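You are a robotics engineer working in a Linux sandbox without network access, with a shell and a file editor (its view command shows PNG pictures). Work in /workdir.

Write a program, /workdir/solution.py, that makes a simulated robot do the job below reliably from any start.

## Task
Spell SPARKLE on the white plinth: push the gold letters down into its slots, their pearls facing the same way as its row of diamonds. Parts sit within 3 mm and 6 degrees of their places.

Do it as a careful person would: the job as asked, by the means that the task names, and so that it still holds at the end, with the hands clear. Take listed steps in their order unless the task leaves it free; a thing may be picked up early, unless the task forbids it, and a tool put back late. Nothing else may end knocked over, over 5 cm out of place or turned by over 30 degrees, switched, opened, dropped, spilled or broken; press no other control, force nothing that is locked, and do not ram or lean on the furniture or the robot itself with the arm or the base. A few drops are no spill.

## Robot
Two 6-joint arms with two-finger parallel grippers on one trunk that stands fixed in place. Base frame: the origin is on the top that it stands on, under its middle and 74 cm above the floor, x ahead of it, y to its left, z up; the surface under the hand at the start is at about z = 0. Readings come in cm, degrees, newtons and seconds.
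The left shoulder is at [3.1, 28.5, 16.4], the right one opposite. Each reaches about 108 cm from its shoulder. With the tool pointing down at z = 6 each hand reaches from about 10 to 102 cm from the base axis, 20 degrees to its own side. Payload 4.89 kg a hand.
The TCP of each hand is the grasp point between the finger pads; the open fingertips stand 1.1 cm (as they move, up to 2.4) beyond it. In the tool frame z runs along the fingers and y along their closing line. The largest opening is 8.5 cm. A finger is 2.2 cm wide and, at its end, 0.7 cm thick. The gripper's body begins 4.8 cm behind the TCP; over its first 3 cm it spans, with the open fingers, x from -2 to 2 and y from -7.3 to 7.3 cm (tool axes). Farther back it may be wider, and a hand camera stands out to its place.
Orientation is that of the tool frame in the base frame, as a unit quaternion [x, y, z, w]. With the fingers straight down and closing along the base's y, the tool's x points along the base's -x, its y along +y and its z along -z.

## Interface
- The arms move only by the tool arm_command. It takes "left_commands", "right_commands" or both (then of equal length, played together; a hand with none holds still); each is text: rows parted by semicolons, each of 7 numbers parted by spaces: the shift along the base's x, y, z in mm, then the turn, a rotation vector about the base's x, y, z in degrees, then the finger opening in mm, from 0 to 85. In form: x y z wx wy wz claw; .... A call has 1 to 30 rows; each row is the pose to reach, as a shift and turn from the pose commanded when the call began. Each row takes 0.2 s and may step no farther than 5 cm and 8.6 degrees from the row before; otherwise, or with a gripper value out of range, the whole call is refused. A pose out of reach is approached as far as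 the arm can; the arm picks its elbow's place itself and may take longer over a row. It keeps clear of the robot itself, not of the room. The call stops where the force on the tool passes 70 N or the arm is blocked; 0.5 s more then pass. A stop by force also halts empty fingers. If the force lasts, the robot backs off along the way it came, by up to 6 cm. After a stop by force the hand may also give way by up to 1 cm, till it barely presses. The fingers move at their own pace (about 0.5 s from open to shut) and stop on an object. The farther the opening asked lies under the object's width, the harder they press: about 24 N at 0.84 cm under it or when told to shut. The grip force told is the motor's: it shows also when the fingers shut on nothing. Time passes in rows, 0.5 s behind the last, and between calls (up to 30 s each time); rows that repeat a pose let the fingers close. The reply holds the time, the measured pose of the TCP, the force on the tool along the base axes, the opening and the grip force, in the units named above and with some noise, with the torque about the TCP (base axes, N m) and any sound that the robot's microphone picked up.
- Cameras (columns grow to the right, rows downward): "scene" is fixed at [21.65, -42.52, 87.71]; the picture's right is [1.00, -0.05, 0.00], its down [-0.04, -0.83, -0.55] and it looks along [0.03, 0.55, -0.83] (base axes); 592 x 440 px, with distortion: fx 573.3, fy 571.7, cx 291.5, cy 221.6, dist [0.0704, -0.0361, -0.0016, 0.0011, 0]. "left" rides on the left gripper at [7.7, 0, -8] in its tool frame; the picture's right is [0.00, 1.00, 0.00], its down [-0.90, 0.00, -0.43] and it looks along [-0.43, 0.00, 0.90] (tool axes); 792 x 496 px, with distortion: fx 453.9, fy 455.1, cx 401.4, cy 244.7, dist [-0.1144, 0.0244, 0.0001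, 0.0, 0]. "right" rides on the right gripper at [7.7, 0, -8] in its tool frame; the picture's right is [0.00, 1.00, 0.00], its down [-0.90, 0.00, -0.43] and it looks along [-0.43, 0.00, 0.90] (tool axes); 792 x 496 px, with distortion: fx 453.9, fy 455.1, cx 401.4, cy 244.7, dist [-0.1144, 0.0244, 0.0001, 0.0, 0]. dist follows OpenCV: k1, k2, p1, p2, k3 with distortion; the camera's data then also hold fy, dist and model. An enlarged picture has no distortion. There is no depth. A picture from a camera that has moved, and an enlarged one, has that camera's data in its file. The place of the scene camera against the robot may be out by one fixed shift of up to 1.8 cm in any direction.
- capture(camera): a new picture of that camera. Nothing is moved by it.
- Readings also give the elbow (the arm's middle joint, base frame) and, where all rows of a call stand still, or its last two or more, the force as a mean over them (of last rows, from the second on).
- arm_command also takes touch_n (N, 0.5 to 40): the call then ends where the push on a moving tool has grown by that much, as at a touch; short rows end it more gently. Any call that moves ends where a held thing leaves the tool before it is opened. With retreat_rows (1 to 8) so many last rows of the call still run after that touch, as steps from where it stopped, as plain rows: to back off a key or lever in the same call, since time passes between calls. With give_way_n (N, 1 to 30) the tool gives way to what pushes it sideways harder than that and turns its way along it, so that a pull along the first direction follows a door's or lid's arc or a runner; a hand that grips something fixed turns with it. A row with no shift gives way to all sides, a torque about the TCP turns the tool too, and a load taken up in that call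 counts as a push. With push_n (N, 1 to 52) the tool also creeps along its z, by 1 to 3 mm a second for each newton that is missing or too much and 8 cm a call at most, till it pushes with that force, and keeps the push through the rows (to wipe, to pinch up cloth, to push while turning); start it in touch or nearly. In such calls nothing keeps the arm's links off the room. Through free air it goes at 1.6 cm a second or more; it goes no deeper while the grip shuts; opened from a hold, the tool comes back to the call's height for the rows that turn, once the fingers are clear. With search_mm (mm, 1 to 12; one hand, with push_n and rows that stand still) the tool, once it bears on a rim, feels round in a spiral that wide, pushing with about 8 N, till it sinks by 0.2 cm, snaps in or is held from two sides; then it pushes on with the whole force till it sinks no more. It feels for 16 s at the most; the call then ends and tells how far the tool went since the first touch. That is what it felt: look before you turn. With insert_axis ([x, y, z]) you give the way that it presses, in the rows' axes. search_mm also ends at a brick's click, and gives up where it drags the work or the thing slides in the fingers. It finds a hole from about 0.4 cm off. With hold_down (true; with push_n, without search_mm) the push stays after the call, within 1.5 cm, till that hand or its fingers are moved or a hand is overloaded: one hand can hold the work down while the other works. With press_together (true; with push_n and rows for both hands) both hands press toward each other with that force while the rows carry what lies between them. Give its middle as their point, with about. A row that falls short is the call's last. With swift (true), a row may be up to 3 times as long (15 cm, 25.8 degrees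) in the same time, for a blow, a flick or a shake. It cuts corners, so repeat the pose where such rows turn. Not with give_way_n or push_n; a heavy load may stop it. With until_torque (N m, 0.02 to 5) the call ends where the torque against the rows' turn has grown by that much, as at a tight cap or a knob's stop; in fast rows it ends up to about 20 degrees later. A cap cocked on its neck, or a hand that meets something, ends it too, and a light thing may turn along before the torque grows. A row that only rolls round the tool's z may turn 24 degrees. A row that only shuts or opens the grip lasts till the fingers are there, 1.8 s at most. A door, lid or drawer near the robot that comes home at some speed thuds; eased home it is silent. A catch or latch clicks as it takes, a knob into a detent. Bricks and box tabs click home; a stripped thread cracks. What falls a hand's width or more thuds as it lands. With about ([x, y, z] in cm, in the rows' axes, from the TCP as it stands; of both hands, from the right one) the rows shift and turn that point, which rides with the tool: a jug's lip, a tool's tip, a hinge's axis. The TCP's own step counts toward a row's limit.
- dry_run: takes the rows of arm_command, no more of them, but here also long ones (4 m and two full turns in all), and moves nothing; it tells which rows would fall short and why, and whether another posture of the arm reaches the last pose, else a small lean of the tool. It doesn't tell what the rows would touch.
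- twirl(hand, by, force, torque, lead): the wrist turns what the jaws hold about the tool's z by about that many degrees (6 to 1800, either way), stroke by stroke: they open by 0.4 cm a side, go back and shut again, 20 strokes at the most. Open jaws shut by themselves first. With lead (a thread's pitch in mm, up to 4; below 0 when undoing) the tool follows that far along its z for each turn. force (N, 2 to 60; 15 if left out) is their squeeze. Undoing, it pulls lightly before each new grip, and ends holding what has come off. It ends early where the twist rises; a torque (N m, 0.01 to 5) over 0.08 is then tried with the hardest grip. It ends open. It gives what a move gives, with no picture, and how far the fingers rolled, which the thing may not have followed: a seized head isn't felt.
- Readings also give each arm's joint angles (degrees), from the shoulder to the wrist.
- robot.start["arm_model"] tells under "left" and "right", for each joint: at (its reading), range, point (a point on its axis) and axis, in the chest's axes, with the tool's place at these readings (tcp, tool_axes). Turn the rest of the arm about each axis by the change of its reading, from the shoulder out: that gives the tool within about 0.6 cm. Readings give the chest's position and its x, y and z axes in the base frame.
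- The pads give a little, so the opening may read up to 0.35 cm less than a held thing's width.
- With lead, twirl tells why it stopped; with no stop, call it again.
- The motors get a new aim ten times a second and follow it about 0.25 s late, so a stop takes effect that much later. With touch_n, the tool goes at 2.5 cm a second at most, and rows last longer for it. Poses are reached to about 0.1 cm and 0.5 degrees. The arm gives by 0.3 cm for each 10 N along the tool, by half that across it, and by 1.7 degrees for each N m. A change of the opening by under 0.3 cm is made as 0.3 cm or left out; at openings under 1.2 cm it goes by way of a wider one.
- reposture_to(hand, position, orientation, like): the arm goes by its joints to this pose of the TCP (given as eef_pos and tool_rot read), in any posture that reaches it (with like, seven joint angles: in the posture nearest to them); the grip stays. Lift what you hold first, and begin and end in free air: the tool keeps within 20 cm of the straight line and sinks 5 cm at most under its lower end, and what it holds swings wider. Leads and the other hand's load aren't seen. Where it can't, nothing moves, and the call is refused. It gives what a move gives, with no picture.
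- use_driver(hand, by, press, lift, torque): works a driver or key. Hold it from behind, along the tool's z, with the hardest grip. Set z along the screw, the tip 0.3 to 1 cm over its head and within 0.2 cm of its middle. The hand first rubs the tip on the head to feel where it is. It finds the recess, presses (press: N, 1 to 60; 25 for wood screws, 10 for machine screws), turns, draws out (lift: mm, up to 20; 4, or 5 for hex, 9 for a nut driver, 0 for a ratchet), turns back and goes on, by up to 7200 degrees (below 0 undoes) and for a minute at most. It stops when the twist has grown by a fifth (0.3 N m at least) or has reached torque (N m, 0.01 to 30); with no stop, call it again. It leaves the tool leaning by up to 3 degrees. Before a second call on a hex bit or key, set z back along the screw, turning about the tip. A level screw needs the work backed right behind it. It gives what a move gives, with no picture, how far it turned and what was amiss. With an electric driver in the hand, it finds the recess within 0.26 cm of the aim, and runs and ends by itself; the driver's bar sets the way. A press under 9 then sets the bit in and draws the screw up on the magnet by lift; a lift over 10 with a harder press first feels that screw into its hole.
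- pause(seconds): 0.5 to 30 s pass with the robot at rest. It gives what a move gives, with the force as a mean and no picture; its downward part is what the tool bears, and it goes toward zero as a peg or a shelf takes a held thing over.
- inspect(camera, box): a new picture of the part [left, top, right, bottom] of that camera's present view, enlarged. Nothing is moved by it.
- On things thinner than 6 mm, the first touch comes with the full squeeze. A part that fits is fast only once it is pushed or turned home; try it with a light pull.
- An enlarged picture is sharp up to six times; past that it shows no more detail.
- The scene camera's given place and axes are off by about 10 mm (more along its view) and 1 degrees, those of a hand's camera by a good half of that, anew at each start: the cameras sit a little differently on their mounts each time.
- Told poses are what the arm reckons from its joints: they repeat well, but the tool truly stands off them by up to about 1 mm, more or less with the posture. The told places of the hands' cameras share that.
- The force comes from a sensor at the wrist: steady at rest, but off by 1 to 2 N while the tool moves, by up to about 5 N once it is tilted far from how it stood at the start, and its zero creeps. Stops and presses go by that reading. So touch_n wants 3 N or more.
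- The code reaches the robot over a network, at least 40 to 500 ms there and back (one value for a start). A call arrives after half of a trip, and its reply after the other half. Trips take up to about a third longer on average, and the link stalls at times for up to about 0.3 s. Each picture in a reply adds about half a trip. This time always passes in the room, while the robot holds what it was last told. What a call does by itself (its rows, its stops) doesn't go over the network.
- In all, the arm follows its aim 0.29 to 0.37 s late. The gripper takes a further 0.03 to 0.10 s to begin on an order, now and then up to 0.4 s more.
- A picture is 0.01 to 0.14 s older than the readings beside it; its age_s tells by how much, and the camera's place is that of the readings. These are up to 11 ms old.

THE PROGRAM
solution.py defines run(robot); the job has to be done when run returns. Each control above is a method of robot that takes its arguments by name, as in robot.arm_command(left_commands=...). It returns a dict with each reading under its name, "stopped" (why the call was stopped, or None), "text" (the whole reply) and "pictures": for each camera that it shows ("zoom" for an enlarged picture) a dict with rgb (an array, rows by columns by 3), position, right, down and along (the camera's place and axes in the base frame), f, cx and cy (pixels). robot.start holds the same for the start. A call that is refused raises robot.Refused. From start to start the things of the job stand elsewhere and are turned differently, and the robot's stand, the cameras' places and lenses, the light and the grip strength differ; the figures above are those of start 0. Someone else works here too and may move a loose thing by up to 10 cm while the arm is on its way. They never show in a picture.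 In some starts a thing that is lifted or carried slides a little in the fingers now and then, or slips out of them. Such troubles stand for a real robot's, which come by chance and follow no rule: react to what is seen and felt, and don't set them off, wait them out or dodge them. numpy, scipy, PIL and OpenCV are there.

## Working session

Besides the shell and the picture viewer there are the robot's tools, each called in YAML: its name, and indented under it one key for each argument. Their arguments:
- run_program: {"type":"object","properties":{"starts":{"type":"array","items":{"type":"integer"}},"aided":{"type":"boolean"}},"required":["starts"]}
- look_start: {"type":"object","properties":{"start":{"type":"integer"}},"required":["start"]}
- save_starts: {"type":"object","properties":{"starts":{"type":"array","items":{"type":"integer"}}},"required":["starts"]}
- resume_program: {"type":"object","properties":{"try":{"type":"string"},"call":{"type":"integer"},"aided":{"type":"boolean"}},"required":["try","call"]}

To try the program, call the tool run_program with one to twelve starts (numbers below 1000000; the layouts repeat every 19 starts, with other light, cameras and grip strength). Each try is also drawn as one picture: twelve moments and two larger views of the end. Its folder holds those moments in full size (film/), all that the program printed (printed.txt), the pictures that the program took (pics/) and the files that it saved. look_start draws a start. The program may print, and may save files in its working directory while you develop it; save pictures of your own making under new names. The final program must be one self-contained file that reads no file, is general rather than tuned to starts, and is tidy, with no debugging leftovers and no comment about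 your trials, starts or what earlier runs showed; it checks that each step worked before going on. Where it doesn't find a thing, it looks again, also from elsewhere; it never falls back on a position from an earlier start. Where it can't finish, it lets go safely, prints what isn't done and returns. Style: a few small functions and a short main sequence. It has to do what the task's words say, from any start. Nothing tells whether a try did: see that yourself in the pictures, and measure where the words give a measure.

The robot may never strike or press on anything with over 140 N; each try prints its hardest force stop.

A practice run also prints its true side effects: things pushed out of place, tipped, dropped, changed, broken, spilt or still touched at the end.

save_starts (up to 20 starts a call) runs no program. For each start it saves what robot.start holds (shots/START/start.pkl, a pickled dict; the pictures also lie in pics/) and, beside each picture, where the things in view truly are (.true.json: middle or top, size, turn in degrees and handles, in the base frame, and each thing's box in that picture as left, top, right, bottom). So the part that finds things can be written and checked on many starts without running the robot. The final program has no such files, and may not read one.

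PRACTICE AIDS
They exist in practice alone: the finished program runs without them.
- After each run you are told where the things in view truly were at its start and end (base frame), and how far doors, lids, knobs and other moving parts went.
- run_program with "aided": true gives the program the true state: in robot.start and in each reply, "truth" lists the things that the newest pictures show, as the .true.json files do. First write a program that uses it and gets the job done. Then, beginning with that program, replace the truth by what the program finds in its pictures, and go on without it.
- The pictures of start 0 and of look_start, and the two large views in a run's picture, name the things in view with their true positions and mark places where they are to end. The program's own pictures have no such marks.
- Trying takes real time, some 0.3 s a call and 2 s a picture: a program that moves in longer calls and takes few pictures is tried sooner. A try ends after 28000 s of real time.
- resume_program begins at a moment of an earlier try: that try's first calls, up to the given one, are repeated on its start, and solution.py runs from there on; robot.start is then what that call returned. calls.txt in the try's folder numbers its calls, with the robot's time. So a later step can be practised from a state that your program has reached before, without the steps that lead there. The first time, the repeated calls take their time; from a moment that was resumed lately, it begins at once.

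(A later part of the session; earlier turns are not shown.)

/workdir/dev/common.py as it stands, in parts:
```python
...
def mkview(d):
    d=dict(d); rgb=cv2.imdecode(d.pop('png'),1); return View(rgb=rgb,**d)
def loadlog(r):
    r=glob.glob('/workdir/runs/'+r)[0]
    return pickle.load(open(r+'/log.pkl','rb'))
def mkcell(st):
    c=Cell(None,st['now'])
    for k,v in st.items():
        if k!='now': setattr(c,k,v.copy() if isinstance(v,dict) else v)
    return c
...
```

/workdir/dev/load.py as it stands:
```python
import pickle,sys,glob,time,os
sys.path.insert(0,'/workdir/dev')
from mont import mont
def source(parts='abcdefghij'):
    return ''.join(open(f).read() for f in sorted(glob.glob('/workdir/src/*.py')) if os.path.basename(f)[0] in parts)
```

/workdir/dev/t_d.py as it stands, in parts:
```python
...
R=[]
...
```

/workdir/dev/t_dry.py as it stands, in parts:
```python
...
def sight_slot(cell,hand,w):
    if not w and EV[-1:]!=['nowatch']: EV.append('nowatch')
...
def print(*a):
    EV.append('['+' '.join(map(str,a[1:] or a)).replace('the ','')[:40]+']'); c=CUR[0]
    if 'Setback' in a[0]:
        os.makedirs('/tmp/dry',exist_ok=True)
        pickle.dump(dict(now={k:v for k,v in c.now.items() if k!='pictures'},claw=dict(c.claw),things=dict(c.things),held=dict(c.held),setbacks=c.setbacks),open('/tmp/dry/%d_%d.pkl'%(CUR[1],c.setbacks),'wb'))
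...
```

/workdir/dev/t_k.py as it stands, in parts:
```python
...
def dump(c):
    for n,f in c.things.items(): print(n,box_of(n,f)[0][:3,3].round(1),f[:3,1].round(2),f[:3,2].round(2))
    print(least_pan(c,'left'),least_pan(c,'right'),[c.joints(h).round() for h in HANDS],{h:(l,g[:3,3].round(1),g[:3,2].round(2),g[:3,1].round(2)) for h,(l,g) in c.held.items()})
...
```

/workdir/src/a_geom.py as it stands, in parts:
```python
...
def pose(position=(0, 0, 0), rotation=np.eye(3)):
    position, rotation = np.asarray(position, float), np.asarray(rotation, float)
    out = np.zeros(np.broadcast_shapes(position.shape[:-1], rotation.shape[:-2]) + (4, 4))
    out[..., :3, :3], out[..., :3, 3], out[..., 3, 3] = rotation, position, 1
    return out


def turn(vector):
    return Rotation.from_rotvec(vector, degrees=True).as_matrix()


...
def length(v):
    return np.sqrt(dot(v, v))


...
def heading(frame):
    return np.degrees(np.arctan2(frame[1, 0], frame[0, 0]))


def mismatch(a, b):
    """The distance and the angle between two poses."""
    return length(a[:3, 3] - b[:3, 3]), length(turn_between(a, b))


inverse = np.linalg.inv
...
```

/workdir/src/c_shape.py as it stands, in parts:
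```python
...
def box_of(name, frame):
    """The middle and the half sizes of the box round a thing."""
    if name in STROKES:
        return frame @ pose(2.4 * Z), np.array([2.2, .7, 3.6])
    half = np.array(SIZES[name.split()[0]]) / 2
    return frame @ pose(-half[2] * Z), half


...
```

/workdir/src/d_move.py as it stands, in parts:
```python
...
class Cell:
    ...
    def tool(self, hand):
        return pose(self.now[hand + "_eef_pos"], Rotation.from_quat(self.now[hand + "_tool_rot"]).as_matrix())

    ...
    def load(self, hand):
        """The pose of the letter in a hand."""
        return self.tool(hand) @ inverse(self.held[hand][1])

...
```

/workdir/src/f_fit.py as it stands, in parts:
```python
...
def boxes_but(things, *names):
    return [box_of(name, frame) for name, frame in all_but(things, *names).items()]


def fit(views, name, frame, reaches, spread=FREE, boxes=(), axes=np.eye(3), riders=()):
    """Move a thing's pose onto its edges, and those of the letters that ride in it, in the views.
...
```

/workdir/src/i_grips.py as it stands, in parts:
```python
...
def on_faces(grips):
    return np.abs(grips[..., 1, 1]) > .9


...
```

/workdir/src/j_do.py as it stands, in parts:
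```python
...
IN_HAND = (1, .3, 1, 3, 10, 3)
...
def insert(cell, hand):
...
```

```bash
cd /workdir; cat dev/common.py dev/x_debug.py dev/build.sh dev/sum.sh dev/t_dry.py dev/edit.py; ls runs | tail -20
```

```text
from load import *
exec(source('abcdefghijk'))
def loadrun(d):
    L=pickle.load(open(d+'/log.pkl','rb')); out=[]; M=pickle.load(open(d+'/mount.pkl','rb'))
    for tag,v,tr in L:
        v=View(**v,distance=0); v.distance={'survey':48,'cal':30,'side':24,'sidez':24}.get(tag[0],22); v.camera=v.told@M[v.hand]
        if tag[0] in('near','zoom'): v.distance=length(v.eye-tr[tag[1]]['centre'])
        out.append((tag,v,tr))
    return out
def truth_blocks(tr):
    return {n:pose(np.array(t['centre'])+t['size'][2]/2*Z,turn(t['yaw']*Z)) for n,t in tr.items() if len(n)>1}
def overlay(view,letter,frame,r=5.5,out=300):
    c=view.pixels(box_of(letter,frame)[0][:3,3]); s=out/(2*r*view.scale(frame[:3,3]))
    M=np.array([[s,0,out/2-s*c[0]],[0,s,out/2-s*c[1]]]); im=cv2.warpAffine(view.rgb[:,:,::-1],M,(out,out),flags=cv2.INTER_CUBIC)
    p,g,m,t=find_edges(view,letter,frame,.1)
    for (u,v),tt,mm in zip(view.pixels(p)@M[:,:2].T+M[:,2],t,m): cv2.circle(im,(int(u),int(v)),1,(0,255,0) if tt>.5 and abs(mm)<1.5 else (255,0,255),-1)
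    return im
def mkview(d):
    d=dict(d); rgb=cv2.imdecode(d.pop('png'),1); return View(rgb=rgb,**d)
def loadlog(r):
    r=glob.glob('/workdir/runs/'+r)[0]
    return pickle.load(open(r+'/log.pkl','rb'))
def mkcell(st):
    c=Cell(None,st['now'])
    for k,v in st.items():
        if k!='now': setattr(c,k,v.copy() if isinstance(v,dict) else v)
    return c
def mosaic(views,z=0,x=(-20,85),y=(-70,110),g=.2):
    G=np.stack(np.meshgrid(np.arange(x[1],x[0],-g),np.arange(y[1],y[0],-g),[z],indexing='ij'),-1)[:,:,0]
    S=[]
    for v in views:
        p=v.pixels(G); im=sample(v.smooth,p); im[sample(v.free,p)<.99]=np.nan; S.append(im)
    import warnings; warnings.simplefilter('ignore')
    im=np.nan_to_num(np.nanmedian(S,0)).astype(np.uint8)[:,:,::-1].copy()
    for yy in range(-60,111,10):
        u=int((y[1]-yy)/g); cv2.line(im,(u,0),(u,8),(0,255,255),1); cv2.putText(im,str(yy),(u-10,20),0,.35,(0,255,255))
    for xx in range(-10,81,10):
        u=int((x[1]-xx)/g); cv2.line(im,(0,u),(8,u),(0,255,255),1); cv2.putText(im,str(xx),(10,u+4),0,.35,(0,255,255))
    return im
import json
def layout(s):
    T={}
    for f in glob.glob(f'/workdir/shots/{s}/pics/*.true.json')+glob.glob(f'/workdir/shots/{s+19}/pics/*.true.json'):
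        for t in json.load(open(f))['things']:
            T[t['name'][5].upper() if t['name'].startswith('gold') else 'plinth' if 'plinth' in t['name'] else 'stand %d'%(t['centre'][1]>15)]=t
    th=truth_blocks(T)
    for n,t in T.items():
        if len(n)>1: continue
        R=turn(t['yaw']*Z); c=np.array(t['centre'])
        if t['tilt']<5: pass
        elif c[2]<.65: R=R@turn(-92*X); c[2]=.62
        elif c[2]<.75: R=R@turn(90*X)
        else: continue
        th[n]=pose(c,R)@pose(-2.4*Z)
    return th
def why(cell,letter):
  frame=cell.things[letter]; grips,widths,c=grips_of(letter)
  for hand in HANDS:
    tools=frame@grips; wide,shut=hands_at(np.eye(4),widths+PLAY),hands_at(np.eye(4),widths)
    ok=(tools[:,2,2]<-.3)&(room_gap(moved_balls(tools,shut),0)>.12); n0=ok.sum()
    ok&=things_gap(cell.things,moved_balls(tools,wide))>.1; n1=ok.sum()
    j=joints_for(hand,tools); ok&=np.isfinite(j[:,0]); print(letter,hand,'table',n0,'things',n1,'ik',ok.sum())
    R=[]
    for k in np.flatnonzero(ok):
        foot,upper,fore,end=arm_balls(hand,j[k]); g=moved_balls(tools[k],wide[k]); front,links=np.vstack([end,g]),np.vstack([upper,fore,end])
        o=arm_balls(OTHER[hand],HOME[hand])[0]
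        gaps=[room_gap(links,8)-.5,ball_gap(np.vstack([links,g]),POST)-1,ball_gap(np.vstack([links,g]),o[:4])-1,ball_gap(g,foot)-2,ball_gap(end,foot)-2,ball_gap(front,upper)-2,ball_gap(g[-5:],fore[3:])-1]
        R.append((min(gaps),np.round(gaps,1),j[k].round(),tools[k,:3,2].round(2),widths[k].round(1),c[k].round(2),np.isfinite(joints_for(hand,np.array([backed(tools[k]),raised(backed(tools[k]),wide[k]),lifted(frame,tools[k],shut[k])]))[:,0])))
    for r in sorted(R,key=lambda r:-r[0])[:6]: print('   ',*r[1:])
def edges_pic(view,name,frame,reach=.3,boxes=(),zoom=1):
    im=cv2.resize(view.rgb[:,:,::-1],None,fx=zoom,fy=zoom,interpolation=cv2.INTER_CUBIC).copy()
    p,g,m,t=find_edges(view,name,frame,reach,boxes)
    for (u,v),tt,mm in zip((view.pixels(p)+.5)*zoom,t,m): cv2.circle(im,(int(u),int(v)),2,(0,255,0) if tt>.5 and abs(mm)<1.5 else (255,0,255),-1)
    return im
def grid(ims,cols,path='/workdir/v/m.png'):
    h=max(i.shape[0] for i in ims); w=max(i.shape[1] for i in ims)
    ims=[np.pad(i,((0,h-i.shape[0]),(0,w-i.shape[1]),(0,0))) for i in ims]; ims+=[ims[0]*0]*(-len(ims)%cols)
    cv2.imwrite(path,np.vstack([np.hstack(ims[k:k+cols]) for k in range(0,len(ims),cols)]))
def views_of(L,calls): return [(mkview(e[3]),mkcell(e[4]),e[5]) for e in L if e[0]=='view' and e[1] in calls]
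def crop_pic(view,name,frame,boxes=(),r=6,out=380):
    c=view.pixels(box_of(name,frame)[0][:3,3]); s=min(out/(2*r*view.scale(box_of(name,frame)[0][:3,3])),5)
    M=np.array([[s,0,out/2-s*c[0]],[0,s,out/2-s*c[1]]]); im=cv2.warpAffine(view.rgb[:,:,::-1],M,(out,out),flags=cv2.INTER_CUBIC)
    p,g,m,t=find_edges(view,name,frame,.1,boxes)
    for (u,v),tt,mm,gg in zip(view.pixels(p)@M[:,:2].T+M[:,2],t,m,g): cv2.circle(im,(int(u),int(v)),1,(0,255,0) if tt>.5 and abs(mm)<.7+.05*length(gg) else (255,0,255) if tt<=.5 else (0,0,255),-1)
    return im
def gaps_of(hand,joints,gripper,floor=CLUTTER,others=None):
    foot,upper,fore,end=arm_balls(hand,joints); g=moved_balls(skeleton(hand,joints)[-1],gripper); front,links=np.concatenate([end,g],-2),np.concatenate([upper,fore,end],-2)
    o=arm_balls(OTHER[hand],HOME[hand])[0]; al=np.concatenate([links,g],-2)
    d=dict(room=room_gap(g,floor),links=room_gap(links,8)-.5,post=ball_gap(al,POST)-1,ofoot=ball_gap(al,o[:4])-1,own=ball_gap(front,np.concatenate([foot,upper],-2))-2,fore=ball_gap(g[...,-5:,:],fore[...,3:,:])-1)
    if others is not None: d['others']=ball_gap(al,others)-1
    return {k:np.round(v,1).tolist() for k,v in d.items()}
def states(L,name): return [(e[1],mkcell(e[3]),e[4]) for e in L if e[0]=='state' and e[2]==name]
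def held_pose(c,h): return c.load(h)
def fake():
    def play(cell,hand,poses,**k):
        p=poses[-1]; j=joints_for(hand,p); cell.now=dict(cell.now)
        cell.now[hand+'_eef_pos']=p[:3,3]; cell.now[hand+'_tool_rot']=Rotation.from_matrix(p[:3,:3]).as_quat(); cell.now[hand+'_joint angles']=np.insert(j,2,0); cell.now['stopped']=None
        return True
    globals()['play']=play; globals()['take_view']=lambda cell,hand,target:(hand,(cell.tool(hand)@CAMERA)[:3,3]-target)


# ================================================================ DEBUG
import pickle,time,traceback
LOG=[];TRUTH={};CALLS=[0];DEPTH=[0];STACK=[]
def _short(t): return t['name'][5].upper() if t['name'].startswith('gold') else ('plinth' if 'plinth' in t['name'] else 'stand %d'%(t['centre'][1]>15))
class Spy:
    def __init__(s,r): s.r=r; s.start=r.start; s.t=0
    def __getattr__(s,n):
        def f(**k):
            CALLS[0]+=1
            try: out=getattr(s.r,n)(**k)
            except s.r.Refused as e: say('REFUSED',e,k); raise
            s.t=out.get('t',s.t)
            if n=='arm_command':
                s.last=out
                if out['stopped']: say('STOP',out['stopped'],[np.round(out[h+'_contact_force'],1).tolist() for h in HANDS])
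            for t in out.get('truth',[]): TRUTH[_short(t)]=t
            return out
        return f if n!='Refused' else s.r.Refused
OUT=open('trace.txt','w')
_print=print
def print(*a,**k):
    _print(*a,file=OUT,flush=True)
    if str(a[0]).startswith(('Not','SPARKLE','Trace','Could')): _print(*a)
def say(*a): print('%4d %6.1f'%(CALLS[0],ROBOT.t),' '*DEPTH[0],*a,flush=True)
def show(v):
    if isinstance(v,np.ndarray) and v.shape==(4,4): return 'P(%s r%s)'%(np.round(v[:3,3],2).tolist(),np.round(Rotation.from_matrix(v[:3,:3]).as_rotvec(degrees=True),1).tolist())
    if isinstance(v,np.ndarray): return str(np.round(v,2).tolist()) if v.size<8 else 'arr'
    if isinstance(v,(float,np.floating)): return '%.2f'%v
    if isinstance(v,(tuple,list)): return '('+' '.join(show(x) for x in v)+')' if len(v)<8 and not any(isinstance(x,View) for x in v) else '[%d]'%len(v)
    if isinstance(v,(Cell,View,dict)) or callable(v): return '.'
    return str(v)
def state(c): return dict(now={k:v for k,v in c.now.items() if k not in('pictures','truth')},claw=dict(c.claw),things=dict(c.things),held=dict(c.held),mount=dict(c.mount),front_known=c.front_known,unsure=c.unsure,setbacks=c.setbacks)
def trace(name,enter=True,after=None):
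    f=globals()[name]
    def g(*a,**k):
        if enter: say('>',name,*[show(x) for x in a if not isinstance(x,Cell)])
        if enter and a and isinstance(a[0],Cell): LOG.append(('state',CALLS[0],name,state(a[0]),[x for x in a[1:] if isinstance(x,(str,float,np.ndarray))]))
        DEPTH[0]+=1; STACK.append(name); t0=time.process_time()
        try: out=f(*a,**k)
        finally: DEPTH[0]-=1; STACK.pop()
        if after: after(a,out,time.process_time()-t0)
        return out
    globals()[name]=g
def res(name): return lambda a,out,dt: say('=',name,show(out),'cpu %.1f'%dt)
def versus(name,frame):
    c=box_of(name,frame)[0]; out='%s at %s yaw %.1f tilt %.0f'%(name,np.round(c[:3,3],2).tolist(),heading(frame),np.degrees(np.arccos(np.clip(frame[2,2],-1,1))))
    t=TRUTH.get(name)
    return out+(' | true %s %s %s'%(t['centre'],t['yaw'],t['tilt']) if t else '')
def _view(a,v,dt):
    d={k:getattr(v,k) for k in ('hand','lens','bend','told','camera','robot','distance')}; d['png']=cv2.imencode('.png',v.rgb)[1]
    LOG.append(('view',CALLS[0],tuple(STACK),d,state(a[0]),dict(TRUTH)))
def _things(a,o,dt):
    for n,f in a[0].things.items(): say('  ',versus(n,f))
def _held(a,o,dt): say('  held',versus(a[0].held[a[1]][0],a[0].load(a[1])),'grip',show(a[0].held[a[1]][1]),'open',a[0].opening(a[1]))
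def _fit(a,o,dt):
    if STACK[-1:] and STACK[-1] in('pick','drag','measure_hold','sight_slot','check_word','find_stands','fit_plinth'): say('  fit',a[1],'share %.2f moved %.2f %.1f'%(o[1],*mismatch(o[0],a[2])))
def _play(a,o,dt):
    if not o and not a[0].now['stopped']: say('SHORT',show(a[2][-1]),a[0].now['text'])
def _run(robot,_run=run):
    global ROBOT
    ROBOT=Spy(robot)
    for n in ('drag','pick','hand_over','insert','put_down','fetch','calibrate','find_front','relocate_plinth','check_word','leave','sight_slot','find_stands'): trace(n)
    trace('survey',after=_things); trace('examine',after=res('examine')); trace('take_view',False,_view); trace('measure_hold',after=_held)
    trace('fit',False,_fit); trace('play',False,_play); trace('fit_plinth',False)
    trace('close_on',False,lambda a,o,dt:say('  closed',a[0].opening(a[1]),'want',show(a[3])))
    trace('solve_mount',False,lambda a,o,dt:say('  mount',show(o)))
    trace('plan_pick',False,lambda a,o,dt:say('  plan',a[1],show(o),'cpu %.1f'%dt))
    for n in ('recognise','diamond_evidence','plan_handover')+EXTRA: trace(n,False,res(n))
    try: _run(ROBOT)
    except Exception: print(traceback.format_exc())
    say('END cpu %.0f'%time.process_time())
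    pickle.dump(LOG,open('log.pkl','wb'))
EXTRA=()
run=_run
#!/bin/bash
cd /workdir
if [ "$1" = final ]; then cat src/*.py > solution.py; else cat src/*.py dev/x_debug.py > solution.py; fi
python3 -c "import solution" && wc -l solution.py
#!/bin/bash
cd /workdir
for d in runs/$1*; do echo == $d; grep -E "Setback|Not done|complete|END|Traceback|Error|SHORT|REFUSED|put_down|Could" $d/trace.txt | cut -c1-170 | uniq -c; done
exec(open('/workdir/dev/common.py').read())
import time
def first_things(s):
    for r in sorted(glob.glob('/workdir/runs/*_start*'))[::-1]:
        if int(r.split('start')[1])%19==s%19:
            try: L=pickle.load(open(r+'/log.pkl','rb')); c=states(L,'fetch')[0][1]
            except Exception: continue
            if all(l in c.things for l in WORD): return c.things
    return layout(s%19)
EV=[]
def play(cell,hand,poses,**k):
    p=poses[-1].copy()
    if k.get('push_n'): LAST[1]=pose(p[:3,3]-cell.tool(hand)[:3,3])@LAST[1]
    if k.get('touch_n')==8: p[2,3]+=.6
    J=joints_for(hand,np.array(poses)); j=joints_for(hand,p); cell.now=dict(cell.now)
    if np.isnan(j).any(): EV.append('NAN'); j=cell.joints(hand)
    if drum_gap(hand,np.nanmin(J[:,0],initial=999),[cell.things[l] for l in seated(cell)])<-.05: EV.append('BARRED %s %.0f'%(hand,np.nanmin(J[:,0])))
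    cell.now[hand+'_eef_pos']=p[:3,3]; cell.now[hand+'_tool_rot']=Rotation.from_matrix(p[:3,:3]).as_quat(); cell.now[hand+'_joint angles']=np.insert(j,2,0); cell.now['stopped']=None
    cell.now[hand+'_opening']=cell.claw[hand] or cell.now[hand+'_opening']
    return k.get('touch_n')!=4
LAST=[None,None]
def claim(cell,hand,l):
    LAST[:]=l,cell.things.pop(l); return LAST[1]
class V:
    def __init__(s,hand): s.hand=hand
def take_view(cell,hand,target): return V(hand)
def fit(views,name,frame,*a,**k): return Fit(frame,1,100)
def measure_hold(*a): pass
def sight_slot(cell,hand,w):
    if not w and EV[-1:]!=['nowatch']: EV.append('nowatch')
def fit_plinth(cell,view,start,*a): return start[0]
def close_on(cell,hand,letter,width): cell.claw[hand]=0; cell.now[hand+'_opening']=width
def side_views(cell,target,distance):
    plinth=cell.things['plinth']; v=[look(cell,HANDS,target+2*Z,distance,towards(side*plinth[:3,1]+Z)) for side in(-1,1)]
    EV.append('check%d'%sum(x is not None for x in v)); return filter(None,v)
def survey(cell):
    EV.append('survey'); cell.unsure=False
    for l in WORD:
        if l not in cell.things and not cell.held: cell.things[l]=LAST[1] if LAST[0]==l and 'DOWN' not in EV[-3:] else pose((45,10,.68),turn(90*X)); EV.append('respawn '+l+str(cell.things[l][:2,3].round()))
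def wrap(n,f2):
    f=globals()[n]
    def g(*a):
        EV.append(f2(*a))
        if len(EV)>50: raise KeyboardInterrupt
        return f(*a)
    globals()[n]=g
wrap('pick',lambda c,l,h,g,w:'| %s:%s'%(l,h[0])); wrap('hand_over',lambda c,h:'pass'); wrap('insert',lambda c,h:'ins-'+h[0]); wrap('put_down',lambda c,h:'DOWN'); wrap('drag',lambda c,l:'SHOVE')
_p=print
def print(*a):
    EV.append('['+' '.join(map(str,a[1:] or a)).replace('the ','')[:40]+']'); c=CUR[0]
    if 'Setback' in a[0]:
        os.makedirs('/tmp/dry',exist_ok=True)
        pickle.dump(dict(now={k:v for k,v in c.now.items() if k!='pictures'},claw=dict(c.claw),things=dict(c.things),held=dict(c.held),setbacks=c.setbacks),open('/tmp/dry/%d_%d.pkl'%(CUR[1],c.setbacks),'wb'))
import os
CUR=[None,0]
class R:
    Refused=ValueError
_Cell=Cell
def go(s):
    global Cell
    Cell=_Cell; EV.clear(); st=pickle.load(open('/workdir/shots/%s/start.pkl'%(s%38),'rb')); cell=_Cell(None,st); cell.things=dict(first_things(s)); cell.dice=np.random.default_rng(s)
    Cell=lambda *a:cell; r=R(); r.start=st; t=time.process_time(); CUR[:]=cell,s
    try: run(r)
    except KeyboardInterrupt: pass
    return '%d %s cpu %.0f'%(s,' '.join(EV),time.process_time()-t)
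if __name__=='__main__':
    for s in sys.argv[1:]: _p(go(int(s)),flush=True)
def edit(f,*pairs):
    f='/workdir/src/'+f.removesuffix('.py')+'.py'; s=open(f).read()
    for a,b in pairs:
        assert s.count(a)>=1,(f,a); s=s.replace(a,b)
    open(f,'w').write(s)
def between(f,a,b,new):
    f='/workdir/src/'+f.removesuffix('.py')+'.py'; s=open(f).read(); i=s.index(a); j=s.index(b,i) if b else len(s)
    open(f,'w').write(s[:i]+new+s[j:])
015_start17
015_start18
015_start3
015_start5
015_start6
015_start8
015_start9
016_start19
016_start22
016_start28
016_start34
016_start35
016_start36
016_start37
017_start34
018_start34
019_start38
019_start45
019_start47
019_start53
```

```bash
cd /workdir; cp -r src old/src5; cd dev; cat > t_mh.py <<'E'
exec(open('/workdir/dev/common.py').read())
import time
def cases(r):
    L=loadlog(r); out=[]
    for i,e in enumerate(L):
        if e[0]=='state' and e[2]=='measure_hold':
            vs=[]; k=i-1
            while L[k][0]=='view' and len(vs)<2 and L[k][1]>=e[1]-1: vs.insert(0,L[k]); k-=1
            if vs: out.append((e,vs))
    return out
if __name__=='__main__':
  for r in sorted(glob.glob('/workdir/runs/01[1-9]*')):
    r=r.split('/')[-1]
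    try: C=cases(r)
    except Exception as x: print(r,'ERR',x); continue
    print(r,len(C),[ (vs[0][2][-1][:4] if vs[0][2] else '',len(vs)) for e,vs in C][:6])
E
timeout 300 python3 t_mh.py; grep -n -B3 -A12 "measure_hold" ../runs/019_start47/trace.txt | sed -n 1,120p | cut -c1-220
```

```text
011_start1 29 [('sigh', 2), ('sigh', 2), ('sigh', 2), ('hand', 2), ('sigh', 2), ('sigh', 2)]
011_start12 31 [('pick', 1), ('hand', 2), ('sigh', 2), ('sigh', 2), ('sigh', 2), ('pick', 1)]
011_start14 35 [('sigh', 2), ('sigh', 2), ('sigh', 2), ('pick', 1), ('hand', 2), ('sigh', 2)]
011_start2 33 [('pick', 1), ('hand', 2), ('sigh', 2), ('sigh', 2), ('sigh', 2), ('pick', 1)]
012_start1 ERR [Errno 2] No such file or directory: '/workdir/runs/012_start1/log.pkl'
013_start1 ERR [Errno 2] No such file or directory: '/workdir/runs/013_start1/log.pkl'
014_start1 ERR [Errno 2] No such file or directory: '/workdir/runs/014_start1/log.pkl'
015_start10 32 [('pick', 1), ('hand', 2), ('sigh', 2), ('sigh', 2), ('sigh', 2), ('hand', 2)]
015_start11 29 [('sigh', 1), ('sigh', 1), ('sigh', 1), ('pick', 1), ('hand', 2), ('sigh', 2)]
015_start13 29 [('pick', 1), ('hand', 2), ('sigh', 2), ('sigh', 2), ('sigh', 2), ('pick', 1)]
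015_start15 8 [('pick', 1), ('hand', 2), ('sigh', 2), ('sigh', 2), ('sigh', 2), ('sigh', 2)]
015_start16 ERR [Errno 2] No such file or directory: '/workdir/runs/015_start16/log.pkl'
015_start17 9 [('sigh', 2), ('sigh', 2), ('sigh', 2), ('sigh', 2), ('sigh', 2), ('sigh', 2)]
015_start18 ERR [Errno 2] No such file or directory: '/workdir/runs/015_start18/log.pkl'
015_start3 ERR [Errno 2] No such file or directory: '/workdir/runs/015_start3/log.pkl'
015_start5 32 [('sigh', 2), ('sigh', 2), ('sigh', 2), ('sigh', 2), ('sigh', 2), ('sigh', 2)]
015_start6 25 [('sigh', 2), ('sigh', 2), ('sigh', 2), ('pick', 1), ('hand', 2), ('sigh', 2)]
015_start8 29 [('pick', 1), ('hand', 2), ('sigh', 2), ('sigh', 2), ('sigh', 2), ('pick', 1)]
015_start9 21 [('pick', 1), ('hand', 2), ('sigh', 2), ('sigh', 2), ('sigh', 2), ('pick', 1)]
016_start19 58 [('sigh', 2), ('sigh', 2), ('sigh', 2), ('sigh', 2), ('sigh', 2), ('sigh', 2)]
016_start22 29 [('pick', 1), ('hand', 2), ('sigh', 2), ('sigh', 2), ('sigh', 2), ('pick', 1)]
016_start28 28 [('sigh', 2), ('sigh', 2), ('sigh', 2), ('pick', 1), ('hand', 2), ('sigh', 2)]
016_start34 22 [('sigh', 2), ('sigh', 2), ('sigh', 2), ('pick', 1), ('hand', 2), ('sigh', 1)]
016_start35 91 [('pick', 1), ('hand', 2), ('sigh', 2), ('hand', 2), ('hand', 2), ('sigh', 2)]
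016_start36 25 [('sigh', 2), ('sigh', 2), ('sigh', 2), ('pick', 1), ('hand', 2), ('sigh', 2)]
016_start37 27 [('sigh', 2), ('sigh', 2), ('sigh', 2), ('sigh', 2), ('sigh', 2), ('sigh', 2)]
017_start34 ERR [Errno 2] No such file or directory: '/workdir/runs/017_start34/log.pkl'
018_start34 ERR [Errno 2] No such file or directory: '/workdir/runs/018_start34/log.pkl'
019_start38 25 [('sigh', 2), ('sigh', 2), ('sigh', 2), ('sigh', 2), ('sigh', 2), ('sigh', 2)]
019_start45 30 [('sigh', 2), ('sigh', 2), ('sigh', 2), ('pick', 1), ('hand', 2), ('sigh', 2)]
019_start47 34 [('sigh', 2), ('sigh', 2), ('sigh', 2), ('pick', 1), ('hand', 2), ('sigh', 2)]
019_start53 89 [('sigh', 2), ('sigh', 2), ('sigh', 2), ('sigh', 2), ('sigh', 2), ('sigh', 2)]
162- 104  304.2       fit plinth share 0.96 moved 0.18 0.3
163- 104  304.2      fit plinth share 0.89 moved 0.03 0.1
164- 104  304.2      fit plinth share 0.89 moved 0.16 0.2
165: 104  304.2    > measure_hold left [2]
166- 104  304.2       fit A share 0.92 moved 0.27 2.0
167- 104  304.2      held A at [25.69, 26.74, 13.53] yaw -34.7 tilt 1 | true [25.6, 26.7, 13.6] -34.0 0 grip P([-0.9, -0.22, 4.54] r[-179.9, -1.7, -2.3]) open 1.2
168- 106  310.8   > sight_slot left True
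169- 108  310.8       fit plinth share 0.96 moved 0.16 0.2
170- 108  310.8      fit plinth share 0.79 moved 0.06 0.0
171- 108  310.8      fit plinth share 0.77 moved 0.20 0.2
172: 108  310.8    > measure_hold left [2]
173- 108  310.8       fit A share 0.93 moved 0.16 1.5
174- 108  310.8      held A at [25.42, 26.85, 7.61] yaw -33.2 tilt 1 | true [25.4, 26.7, 7.5] -32.0 1 grip P([-0.78, -0.25, 4.41] r[-179.7, -1.3, -0.0]) open 1.2
175- 110  316.9    STOP stopped in row 14 (left hand): the force on the tool changed by as much as was asked; the commanded pose now lies on the row's line, as far along as the tool got [[-0.4, 0.9, 0.2], [-1.2, 1.0, -1.
176- 110  316.9   > sight_slot left True
177- 112  316.9       fit plinth share 0.96 moved 0.20 0.2
178- 112  316.9      fit plinth share 0.80 moved 0.01 0.0
179- 112  316.9      fit plinth share 0.80 moved 0.21 0.1
180: 112  316.9    > measure_hold left [2]
181- 112  316.9       fit A share 0.92 moved 0.03 0.1
182- 112  316.9      held A at [25.46, 26.79, 5.29] yaw -33.2 tilt 0 | true [25.4, 26.7, 5.2] -32.0 0 grip P([-0.77, -0.21, 4.42] r[-179.8, -1.4, 0.0]) open 1.2
183- 114  322.6  > fetch
184- 114  322.6     plan R (1.55 right P([0.0, 1.71, 0.94] r[69.3, -69.3, 69.3]) 4.40) cpu 1.3
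185- 114  322.6   > pick R right P([0.0, 1.71, 0.94] r[69.3, -69.3, 69.3]) 4.40
186- 117  329.7      fit R share 0.94 moved 0.07 0.4
187- 120  337.1      closed 4.4 want 4.40
188: 123  341.4    > measure_hold right [1]
189- 123  341.4       fit R share 0.84 moved 0.09 1.3
190- 123  341.4      held R at [20.13, -4.54, 10.96] yaw -93.1 tilt 89 | true [20.2, -4.5, 10.9] -93.0 90 grip P([-0.05, 1.73, 0.99] r[70.3, -69.9, 68.2]) open 4.4
191- 123  341.4  > hand_over right
192- 123  341.4   = plan_handover (P([-0.0, -0.1, 5.01] r[0.0, 180.0, 0.0]) 1.20 P([34.24, 30.25, 19.33] r[11.7, 57.6, 151.6])) cpu 1.0
193: 128  359.3   > measure_hold right [2]
194- 128  359.3      fit R share 0.93 moved 0.20 1.3
195- 128  359.3     held R at [34.79, 31.71, 20.88] yaw 160.8 tilt 43 | true [34.9, 31.7, 21.0] 161.0 43 grip P([-0.05, 1.83, 1.15] r[69.8, -69.0, 69.3]) open 4.4
196- 131  367.6     closed 1.2 want 1.20
197- 133  371.8  > insert left
198- 138  391.2   > sight_slot left True
199- 140  391.2       fit plinth share 0.97 moved 0.22 0.1
200- 140  391.2      fit plinth share 0.84 moved 0.09 0.1
201- 140  391.2      fit plinth share 0.85 moved 0.13 0.1
202: 140  391.2    > measure_hold left [2]
203- 140  391.2       fit R share 0.91 moved 0.25 0.6
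204- 140  391.2      held R at [29.5, 24.16, 13.93] yaw -34.0 tilt 1 | true [29.6, 24.2, 13.9] -33.0 0 grip P([0.18, -0.07, 4.82] r[0.8, -179.7, 0.2]) open 1.2
205- 142  397.9   > sight_slot left True
206- 144  397.9       fit plinth share 0.97 moved 0.13 0.1
207- 144  397.9      fit plinth share 0.73 moved 0.02 0.0
208- 144  397.9      fit plinth share 0.73 moved 0.15 0.1
209: 144  397.9    > measure_hold left [2]
210- 144  397.9       fit R share 0.95 moved 0.05 0.2
211- 144  397.9      held R at [29.61, 24.0, 7.42] yaw -32.9 tilt 0 | true [29.6, 24.0, 7.4] -32.0 0 grip P([0.18, -0.09, 4.86] r[0.6, -179.6, 0.5]) open 1.2
212- 146  404.1    STOP stopped in row 15 (left hand): the force on the tool changed by as much as was asked; the commanded pose now lies on the row's line, as far along as the tool got [[-0.2, 0.0, 0.2], [-0.7, 1.5, -1.
213- 146  404.1   > sight_slot left True
214- 148  404.1       fit plinth share 0.97 moved 0.16 0.1
215- 148  404.1      fit plinth share 0.73 moved 0.02 0.0
216- 148  404.1      fit plinth share 0.73 moved 0.14 0.1
217: 148  404.1    > measure_hold left [2]
218- 148  404.1       fit R share 0.93 moved 0.12 0.7
219- 148  404.1      held R at [29.58, 23.97, 5.31] yaw -33.4 tilt 1 | true [29.6, 24.0, 5.2] -33.0 0 grip P([0.18, -0.05, 4.79] r[0.7, -179.7, -0.6]) open 1.2
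220- 150  409.6  > fetch
221- 150  409.6     plan K (3.11 left P([2.41, -0.1, 0.19] r[0.0, -45.0, 0.0]) 1.35) cpu 0.6
222- 150  409.6     plan L (0.51 right P([-1.4, -0.1, 4.31] r[180.0, 0.0, 0.0]) 1.20) cpu 1.1
223- 150  409.6   > pick L right P([-1.4, -0.1, 4.31] r[180.0, 0.0, 0.0]) 1.20
224- 153  416.1      fit L share 0.82 moved 0.05 0.8
225- 156  423.5      closed 1.2 want 1.20
226- 158  427.6  > insert right
227- 162  439.2   > sight_slot right True
228- 164  439.2       fit plinth share 0.98 moved 0.17 0.1
229- 164  439.2      fit plinth share 0.89 moved 0.08 0.1
230- 164  439.2      fit plinth share 0.89 moved 0.24 0.2
231: 164  439.2    > measure_hold right [2]
232- 164  439.2       fit L share 0.93 moved 0.23 0.5
233- 164  439.2      held L at [37.81, 18.55, 13.74] yaw -33.1 tilt 0 | true [37.9, 18.5, 13.7] -33.0 1 grip P([-1.3, -0.05, 4.4] r[180.0, -0.6, 0.6]) open 1.2
234- 166  445.7   > sight_slot right True
235- 168  445.7       fit plinth share 0.97 moved 0.25 0.2
236- 168  445.7      fit plinth share 0.82 moved 0.04 0.0
237- 168  445.7      fit plinth share 0.82 moved 0.26 0.1
238: 168  445.7    > measure_hold right [2]
239- 168  445.7       fit L share 0.91 moved 0.03 0.5
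240- 168  445.7      held L at [37.85, 18.47, 7.37] yaw -32.7 tilt 0 | true [38.0, 18.4, 7.4] -33.0 0 grip P([-1.28, -0.06, 4.43] r[-179.7, 1.2, -0.5]) open 1.2
241- 170  452.4    STOP stopped in row 17 (right hand): the force on the tool changed by as much as was asked; the commanded pose now lies on the row's line, as far along as the tool got [[-1.1, -0.1, 0.0], [-0.2, 0.2, 1
242- 170  452.4   > sight_slot right True
243- 172  452.4       fit plinth share 0.97 moved 0.26 0.1
244- 172  452.4      fit plinth share 0.81 moved 0.02 0.0
245- 172  452.4      fit plinth share 0.80 moved 0.28 0.1
246: 172  452.4    > measure_hold right [2]
247- 172  452.4       fit L share 0.85 moved 0.02 0.4
248- 172  452.4      held L at [37.84, 18.51, 5.23] yaw -33.5 tilt 0 | true [38.0, 18.5, 5.2] -34.0 0 grip P([-1.3, -0.05, 4.42] r[-179.9, 0.7, -0.4]) open 1.2
249- 174  457.7  > fetch
250- 174  457.7     plan K (3.11 left P([2.41, -0.1, 0.19] r[0.0, -45.0, 0.0]) 1.35) cpu 0.2
251- 174  457.7     plan E (0.41 left P([-0.7, -0.1, 5.01] r[0.0, 180.0, 0.0]) 1.20) cpu 1.9
252- 174  457.7   > pick E left P([-0.7, -0.1, 5.01] r[0.0, 180.0, 0.0]) 1.20
253- 177  463.7      fit E share 0.90 moved 0.03 0.4
254- 180  471.2      closed 1.2 want 1.20
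255- 182  475.3  > insert left
256- 186  488.3   > sight_slot left True
257- 188  488.3       fit plinth share 0.95 moved 0.11 0.1
258- 188  488.3      fit plinth share 0.85 moved 0.19 0.0
259- 188  488.3      fit plinth share 0.85 moved 0.15 0.1
260: 188  488.3    > measure_hold left [2]
261- 188  488.3       fit E share 0.91 moved 0.11 1.1
262- 188  488.3      held E at [42.08, 15.76, 13.73] yaw -34.3 tilt 1 | true [42.1, 15.8, 13.7] -34.0 0 grip P([-0.75, -0.08, 5.09] r[1.1, -179.5, 0.4]) open 1.2
263- 190  494.7   > sight_slot left True
264- 192  494.7       fit plinth share 0.95 moved 0.16 0.1
265- 192  494.7      fit plinth share 0.71 moved 0.01 0.0
266- 192  494.7      fit plinth share 0.74 moved 0.11 0.1
267: 192  494.7    > measure_hold left [2]
268- 192  494.7       fit E share 0.94 moved 0.12 0.3
269- 192  494.7      held E at [42.11, 15.74, 7.45] yaw -33.1 tilt 0 | true [42.2, 15.7, 7.4] -33.0 1 grip P([-0.65, -0.09, 5.07] r[0.7, -179.7, 0.5]) open 1.2
270- 194  501.1    STOP stopped in row 15 (left hand): the force on the tool changed by as much as was asked; the commanded pose now lies on the row's line, as far along as the tool got [[-1.4, 1.3, -0.2], [-1.0, 1.7, -0
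271- 194  501.1   > sight_slot left True
272- 196  501.1       fit plinth share 0.94 moved 0.10 0.2
273- 196  501.1      fit plinth share 0.68 moved 0.01 0.0
274- 196  501.1      fit plinth share 0.68 moved 0.08 0.1
275: 196  501.1    > measure_hold left [2]
276- 196  501.1       fit E share 0.91 moved 0.06 0.2
277- 196  501.1      held E at [42.13, 15.72, 5.21] yaw -33.1 tilt 1 | true [42.2, 15.7, 5.2] -33.0 0 grip P([-0.66, -0.09, 5.13] r[0.8, -179.6, 0.9]) open 1.2
278- 198  506.8  > fetch
279- 198  506.8     plan K (3.11 left P([2.41, -0.1, 0.19] r[0.0, -45.0, 0.0]) 1.35) cpu 0.2
280- 198  506.8   > pick K left P([2.41, -0.1, 0.19] r[0.0, -45.0, 0.0]) 1.35
281- 201  513.7      fit K share 0.88 moved 0.25 0.1
```

```bash
cd /workdir/dev; cat > t_mh2.py <<'E'
exec(open('/workdir/dev/t_mh.py').read().split("if __name__")[0])
def err(letter,frame,tr):
    t=tr.get(letter)
    if not t: return (np.nan,)*3
    c=box_of(letter,frame)[0][:3,3]; tilt=np.degrees(np.arccos(np.clip(frame[2,2],-1,1)))
    dy=(heading(frame)-t['yaw']+180)%360-180
    return length(c-np.array(t['centre'])),tilt-t['tilt'],dy
OUT=[]
for r in sorted(glob.glob('/workdir/runs/01[1-9]*'))[int(sys.argv[1])::2]:
    r=r.split('/')[-1]
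    try: C=cases(r)
    except Exception as x: continue
    for e,vs in C:
        cell=mkcell(e[3]); hand=e[4][0]; views=[mkview(v[3]) for v in vs]; tr=vs[-1][5]; kind=vs[0][2][-1]
        if kind=='sight_slot' and len(views)==2:
            c0=mkcell(vs[0][4]); it=iter(views); take_view=lambda *a:next(it); got=[]
            mh=measure_hold; measure_hold=lambda c,h,v:got.extend(v)
            try: sight_slot(c0,hand,True)
            except Trouble: pass
            measure_hold=mh
            if not got: continue
            views=got; cell=c0
        (letter,grip),tool=cell.held[hand],cell.tool(hand); R=[]
        for drop, angle in product((0, 1), (0, -12, 12, -25, 25, -45, 45)):
            start = pose(-drop * Z) @ tool @ pose(1.5 * Z, turn(angle * Y)) @ pose(-1.5 * Z) @ inverse(grip)
            f = fit(views, letter, start, (.8, .5, .3, .15, .1, .1), IN_HAND, boxes_but(cell.things), tool[:3, :3])
            R.append((f.share,f.matched,*mismatch(f.frame,cell.load(hand)),*err(letter,f.frame,tr)))
            if len(R)==1 and f.share>.75: break
        OUT.append((r,e[1],kind,len(views),letter,bool(on_faces(grip)),err(letter,cell.load(hand),tr),np.array(R)))
pickle.dump(OUT,open('/tmp/mh%s.pkl'%sys.argv[1],'wb'))
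E
(timeout 560 python3 t_mh2.py 0 & timeout 560 python3 t_mh2.py 1; wait); ls -la /tmp/mh*
```

```text
-rw-r--r-- 1 agent agent  52942 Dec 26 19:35 /tmp/mh0.pkl
-rw-r--r-- 1 agent agent 114940 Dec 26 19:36 /tmp/mh1.pkl
```

```bash
cd /workdir/dev; cat > t_mh3.py <<'E'
import pickle,numpy as np
O=pickle.load(open('/tmp/mh0.pkl','rb'))+pickle.load(open('/tmp/mh1.pkl','rb'))
print(len(O))
np.set_printoptions(precision=2,suppress=True,linewidth=200)
def bad(r): return r[4]>.45 or abs(r[5])>4.5 or abs(r[6])>5
n=0
for r,c,kind,nv,l,face,e0,R in O:
    if len(R)==1:
        if bad(R[0]): print('GOODSHARE-BAD',r,c,kind,nv,l,face,R[0])
        continue
    n+=1
    best=0
    for k in range(len(R)):
        if R[k,1]*R[k,0]>1.3*R[best,1]*R[best,0] and R[k,1]>R[best,1]: best=k
        if R[best,0]>.75: break
    ok=[k for k in range(len(R)) if not bad(R[k])]
    print(r[2:],c,kind[:5],nv,l,'F' if face else 'E','prior',np.array(e0),'| first','BAD' if bad(R[0]) else 'ok ',R[0,:4],'| chosen',best,('BAD' if bad(R[best]) else 'ok ')+str(R[best,:4]) if best else '', '| bestok',R[max(ok,key=lambda k:R[k,0]*R[k,1]),:4] if ok and bad(R[0]) else '')
print(n)
E
python3 t_mh3.py | cut -c1-230
```

```text
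800
1_start1 137 pick 1 R E prior [ 0.05 -0.05 -0.8 ] | first ok  [  0.73 107.39   0.08   0.95] | chosen 0  | bestok 
1_start1 221 sight 2 L F prior [ 0.13 -0.77  0.81] | first ok  [ 0.67 32.7   0.09  1.5 ] | chosen 0  | bestok 
1_start14 142 pick 1 K E prior [  13.25   -3.11 -108.1 ] | first BAD [ 0.24  4.98  3.55 22.58] | chosen 0  | bestok 
5_start11 320 pick 1 A E prior [ 0.17 -0.27 -1.25] | first BAD [ 0.7  83.75  0.72  2.63] | chosen 1 ok [  0.91 111.67   0.29   1.54] | bestok [  0.91 112.65   0.29   1.52]
6_start34 145 sight 1 K F prior [0.21 0.06 0.11] | first ok  [ 0.64 14.    0.1   0.98] | chosen 0  | bestok 
GOODSHARE-BAD 015_start5 141 hand_over 2 A False [  0.84 103.62   0.12  11.39   0.21  -1.48  10.64]
GOODSHARE-BAD 015_start5 335 hand_over 2 E True [  0.8  149.93   0.3    1.9    0.43  -6.5    4.68]
6_start19 241 sight 1 E F prior [ 0.13 -1.79  0.69] | first ok  [ 0.68 33.44  0.26  2.7 ] | chosen 6 BAD[ 0.56 74.03  4.8  60.68] | bestok 
6_start19 244 sight 1 E F prior [ 2.34  5.82 -0.34] | first BAD [ 0.62 87.96  0.43  2.48] | chosen 0  | bestok [ 0.73 38.55  4.69 54.26]
6_start19 246 sight 1 E F prior [2.59 9.28 0.13] | first BAD [ 0.65 91.84  0.13  0.11] | chosen 0  | bestok 
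6_start19 249 sight 1 E F prior [2.44 9.19 0.07] | first BAD [ 0.65 90.95  0.02  0.28] | chosen 0  | bestok [ 0.8  60.14  4.93 56.1 ]
6_start19 251 sight 1 E F prior [2.48 9.1  0.23] | first BAD [ 0.66 90.49  0.04  0.22] | chosen 0  | bestok [ 0.8  58.38  4.87 56.02]
6_start19 254 sight 1 E F prior [ 2.52  9.02 -0.13] | first BAD [ 0.65 90.91  0.04  0.24] | chosen 0  | bestok [ 0.76 47.33  4.88 55.43]
6_start19 256 sight 1 E F prior [2.51 9.06 0.1 ] | first BAD [ 0.65 88.04  0.04  0.24] | chosen 0  | bestok [ 0.79 46.76  4.91 54.86]
6_start19 259 sight 1 E F prior [2.47 8.82 0.08] | first BAD [ 0.64 90.12  0.02  0.14] | chosen 0  | bestok [ 0.75 47.08  4.9  54.53]
6_start19 265 hand_ 2 E F prior [  2.45 -53.62 -73.1 ] | first BAD [  0.55 146.99   0.11   1.08] | chosen 3 BAD[  0.86 156.4    4.5   54.62] | bestok [  0.96 170.     4.71  56.79]
6_start19 291 sight 1 E F prior [ 0.06 -0.67  0.41] | first ok  [ 0.72 36.01  0.07  0.62] | chosen 0  | bestok 
6_start19 294 sight 1 E F prior [0.11 0.41 0.89] | first ok  [ 0.71 39.32  0.07  0.8 ] | chosen 5 BAD[ 0.82 45.    3.75 57.86] | bestok 
GOODSHARE-BAD 016_start19 296 sight_slot 1 E True [ 0.8  47.24  0.5   5.99  1.62 63.01 -0.57]
6_start19 372 sight 1 E F prior [ 0.15 -1.75 -0.16] | first ok  [ 0.73 36.41  0.23  2.08] | chosen 4 BAD[ 0.77 54.01  1.87 23.54] | bestok 
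6_start19 375 sight 1 E F prior [  0.78 -23.81  -0.31] | first BAD [ 0.75 48.    0.2   1.55] | chosen 0  | bestok [ 0.83 40.    1.6  20.59]
6_start19 377 sight 1 E F prior [  0.78 -23.3    1.02] | first BAD [ 0.75 47.01  0.04  0.78] | chosen 0  | bestok [ 0.8  32.    1.85 24.8 ]
GOODSHARE-BAD 016_start19 380 sight_slot 1 E True [  0.8   43.18   0.03   2.66   0.71 -23.23   2.05]
6_start19 382 sight 1 E F prior [  0.76 -23.23   2.05] | first BAD [ 0.73 37.1   0.23  0.94] | chosen 0  | bestok 
6_start19 385 sight 1 E F prior [  0.9  -28.79   1.62] | first BAD [ 0.7  34.8   0.01  0.15] | chosen 9 BAD[ 0.76 48.52  0.94  2.  ] | bestok 
6_start19 387 sight 1 E F prior [  1.76 -26.97   1.  ] | first BAD [ 0.73 48.86  0.32  2.93] | chosen 1 BAD[ 0.79 60.31  1.36 15.3 ] | bestok [ 0.81 35.    2.94 28.01]
6_start19 390 sight 1 E F prior [  1.03 -11.96   0.55] | first BAD [ 0.7  53.41  0.09  0.14] | chosen 0  | bestok [ 0.82 37.    1.86 15.9 ]
6_start19 394 sight 1 E F prior [  1.05 -11.95   0.58] | first BAD [ 0.66 48.47  0.04  0.03] | chosen 0  | bestok [ 0.83 46.52  1.49 10.94]
6_start19 397 sight 1 E F prior [  1.09 -11.91   0.03] | first BAD [ 0.63 35.77  0.11  0.45] | chosen 2 BAD[ 0.71 52.69  0.09  0.33] | bestok [ 0.81 34.    1.83 14.62]
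6_start19 400 sight 1 E F prior [  1.18 -11.62   0.47] | first BAD [ 0.64 39.48  0.03  0.21] | chosen 5 BAD[ 0.84 41.    3.4  35.12] | bestok 
GOODSHARE-BAD 016_start19 402 sight_slot 1 E True [ 0.8  32.    0.32  4.84  0.76 18.    0.28]
GOODSHARE-BAD 016_start19 405 sight_slot 1 E True [  0.76  37.02   0.29   4.68   0.69 -12.68   0.69]
6_start19 407 sight 1 E F prior [  0.69 -13.45   1.05] | first BAD [ 0.67 35.01  0.27  3.61] | chosen 1 BAD[ 0.79 41.72  0.58  8.37] | bestok [ 0.75 36.01  1.18 14.31]
GOODSHARE-BAD 016_start19 410 sight_slot 1 E True [  0.75  33.01   0.51   7.29   0.69 -13.85   0.86]
6_start19 412 sight 1 E F prior [  0.74 -14.68   0.91] | first BAD [ 0.72 32.24  0.71  1.39] | chosen 1 BAD[ 0.79 45.73  2.   16.13] | bestok [ 0.67 27.34  1.25 16.12]
6_start19 445 hand_ 2 E F prior [  2.03  30.47 -23.75] | first BAD [ 0.62 69.02  1.05  1.96] | chosen 6 BAD[ 0.77 95.96  2.98 41.4 ] | bestok [  0.92 105.42   3.25  29.89]
6_start19 485 sight 2 A F prior [ 0.07 -0.86 -0.15] | first ok  [ 0.7  62.24  0.09  1.47] | chosen 0  | bestok 
GOODSHARE-BAD 016_start28 707 hand_over 2 K True [ 0.91 96.    0.4   2.79  0.46 -1.27  1.78]
GOODSHARE-BAD 016_start35 578 sight_slot 2 L True [ 0.77 27.    0.52  6.34  0.54  3.99  1.62]
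6_start37 199 pick 1 K E prior [ 0.11 -0.05  0.07] | first ok  [ 0.73 69.18  0.29  1.3 ] | chosen 0  | bestok 
9_start53 191 hand_ 2 E F prior [ 0.16 -0.59  0.48] | first ok  [ 0.67 86.7   0.02  0.79] | chosen 3 BAD[  0.68 125.03   0.45  13.84] | bestok 
GOODSHARE-BAD 019_start53 196 hand_over 2 E True [  0.83 162.9    0.17   5.24   0.15   8.05  -5.35]
9_start53 251 sight 2 K F prior [ 0.14 -0.93  0.35] | first ok  [ 0.67 31.38  0.15  2.85] | chosen 4 BAD[ 0.79 35.41  0.86  8.92] | bestok 
9_start53 254 sight 2 K F prior [ 0.58  7.9  -0.03] | first BAD [ 0.74 78.18  0.05  0.65] | chosen 0  | bestok [ 0.73 79.52  0.94 10.83]
9_start53 258 sight 2 K F prior [ 0.66 -9.96 -0.99] | first BAD [ 0.73 43.05  0.29  2.67] | chosen 0  | bestok [ 0.7  48.24  0.98 11.37]
9_start53 261 sight 2 K F prior [ 0.62 -7.35 -0.67] | first ok  [ 0.68 65.97  0.99  8.8 ] | chosen 0  | bestok 
9_start53 265 sight 2 K F prior [ 0.02 -0.93  1.03] | first ok  [ 0.67 36.68  0.24  5.03] | chosen 6 BAD[ 0.62 51.48  4.41 56.08] | bestok 
9_start53 268 sight 2 K F prior [ 2.16 54.98  1.93] | first BAD [ 0.58 46.1   0.05  0.82] | chosen 3 BAD[ 0.81 50.32  3.38 44.73] | bestok 
9_start53 272 sight 2 K F prior [ 0.64 -5.59 -0.87] | first BAD [ 0.74 50.72  0.19  1.26] | chosen 0  | bestok 
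9_start53 286 sight 2 K F prior [ 0.11 -0.86  0.46] | first ok  [ 0.73 77.05  0.06  0.45] | chosen 0  | bestok 
9_start53 290 sight 2 K F prior [ 0.12 -0.82  0.05] | first ok  [ 0.65 30.54  0.28  2.32] | chosen 10 BAD[ 0.71 36.76  0.84 35.54] | bestok 
9_start53 293 sight 2 K F prior [ 0.75 34.48 -1.83] | first BAD [ 0.64 72.01  0.26  2.67] | chosen 0  | bestok 
GOODSHARE-BAD 019_start53 328 hand_over 2 K True [  0.77 138.51   0.9   11.62   1.05 -41.74 -25.74]
9_start53 332 hand_ 2 K F prior [  1.09 -43.15 -29.03] | first BAD [  0.72 148.46   1.    11.95] | chosen 11 BAD[  0.81 183.28   1.71  37.42] | bestok 
9_start53 478 pick 1 A E prior [ 0.05 -0.24 -0.03] | first ok  [ 0.71 80.57  0.14  0.74] | chosen 0  | bestok 
GOODSHARE-BAD 019_start53 854 hand_over 2 P True [  0.83 177.94   0.2    5.97   0.07  -0.24  -6.57]
44
```

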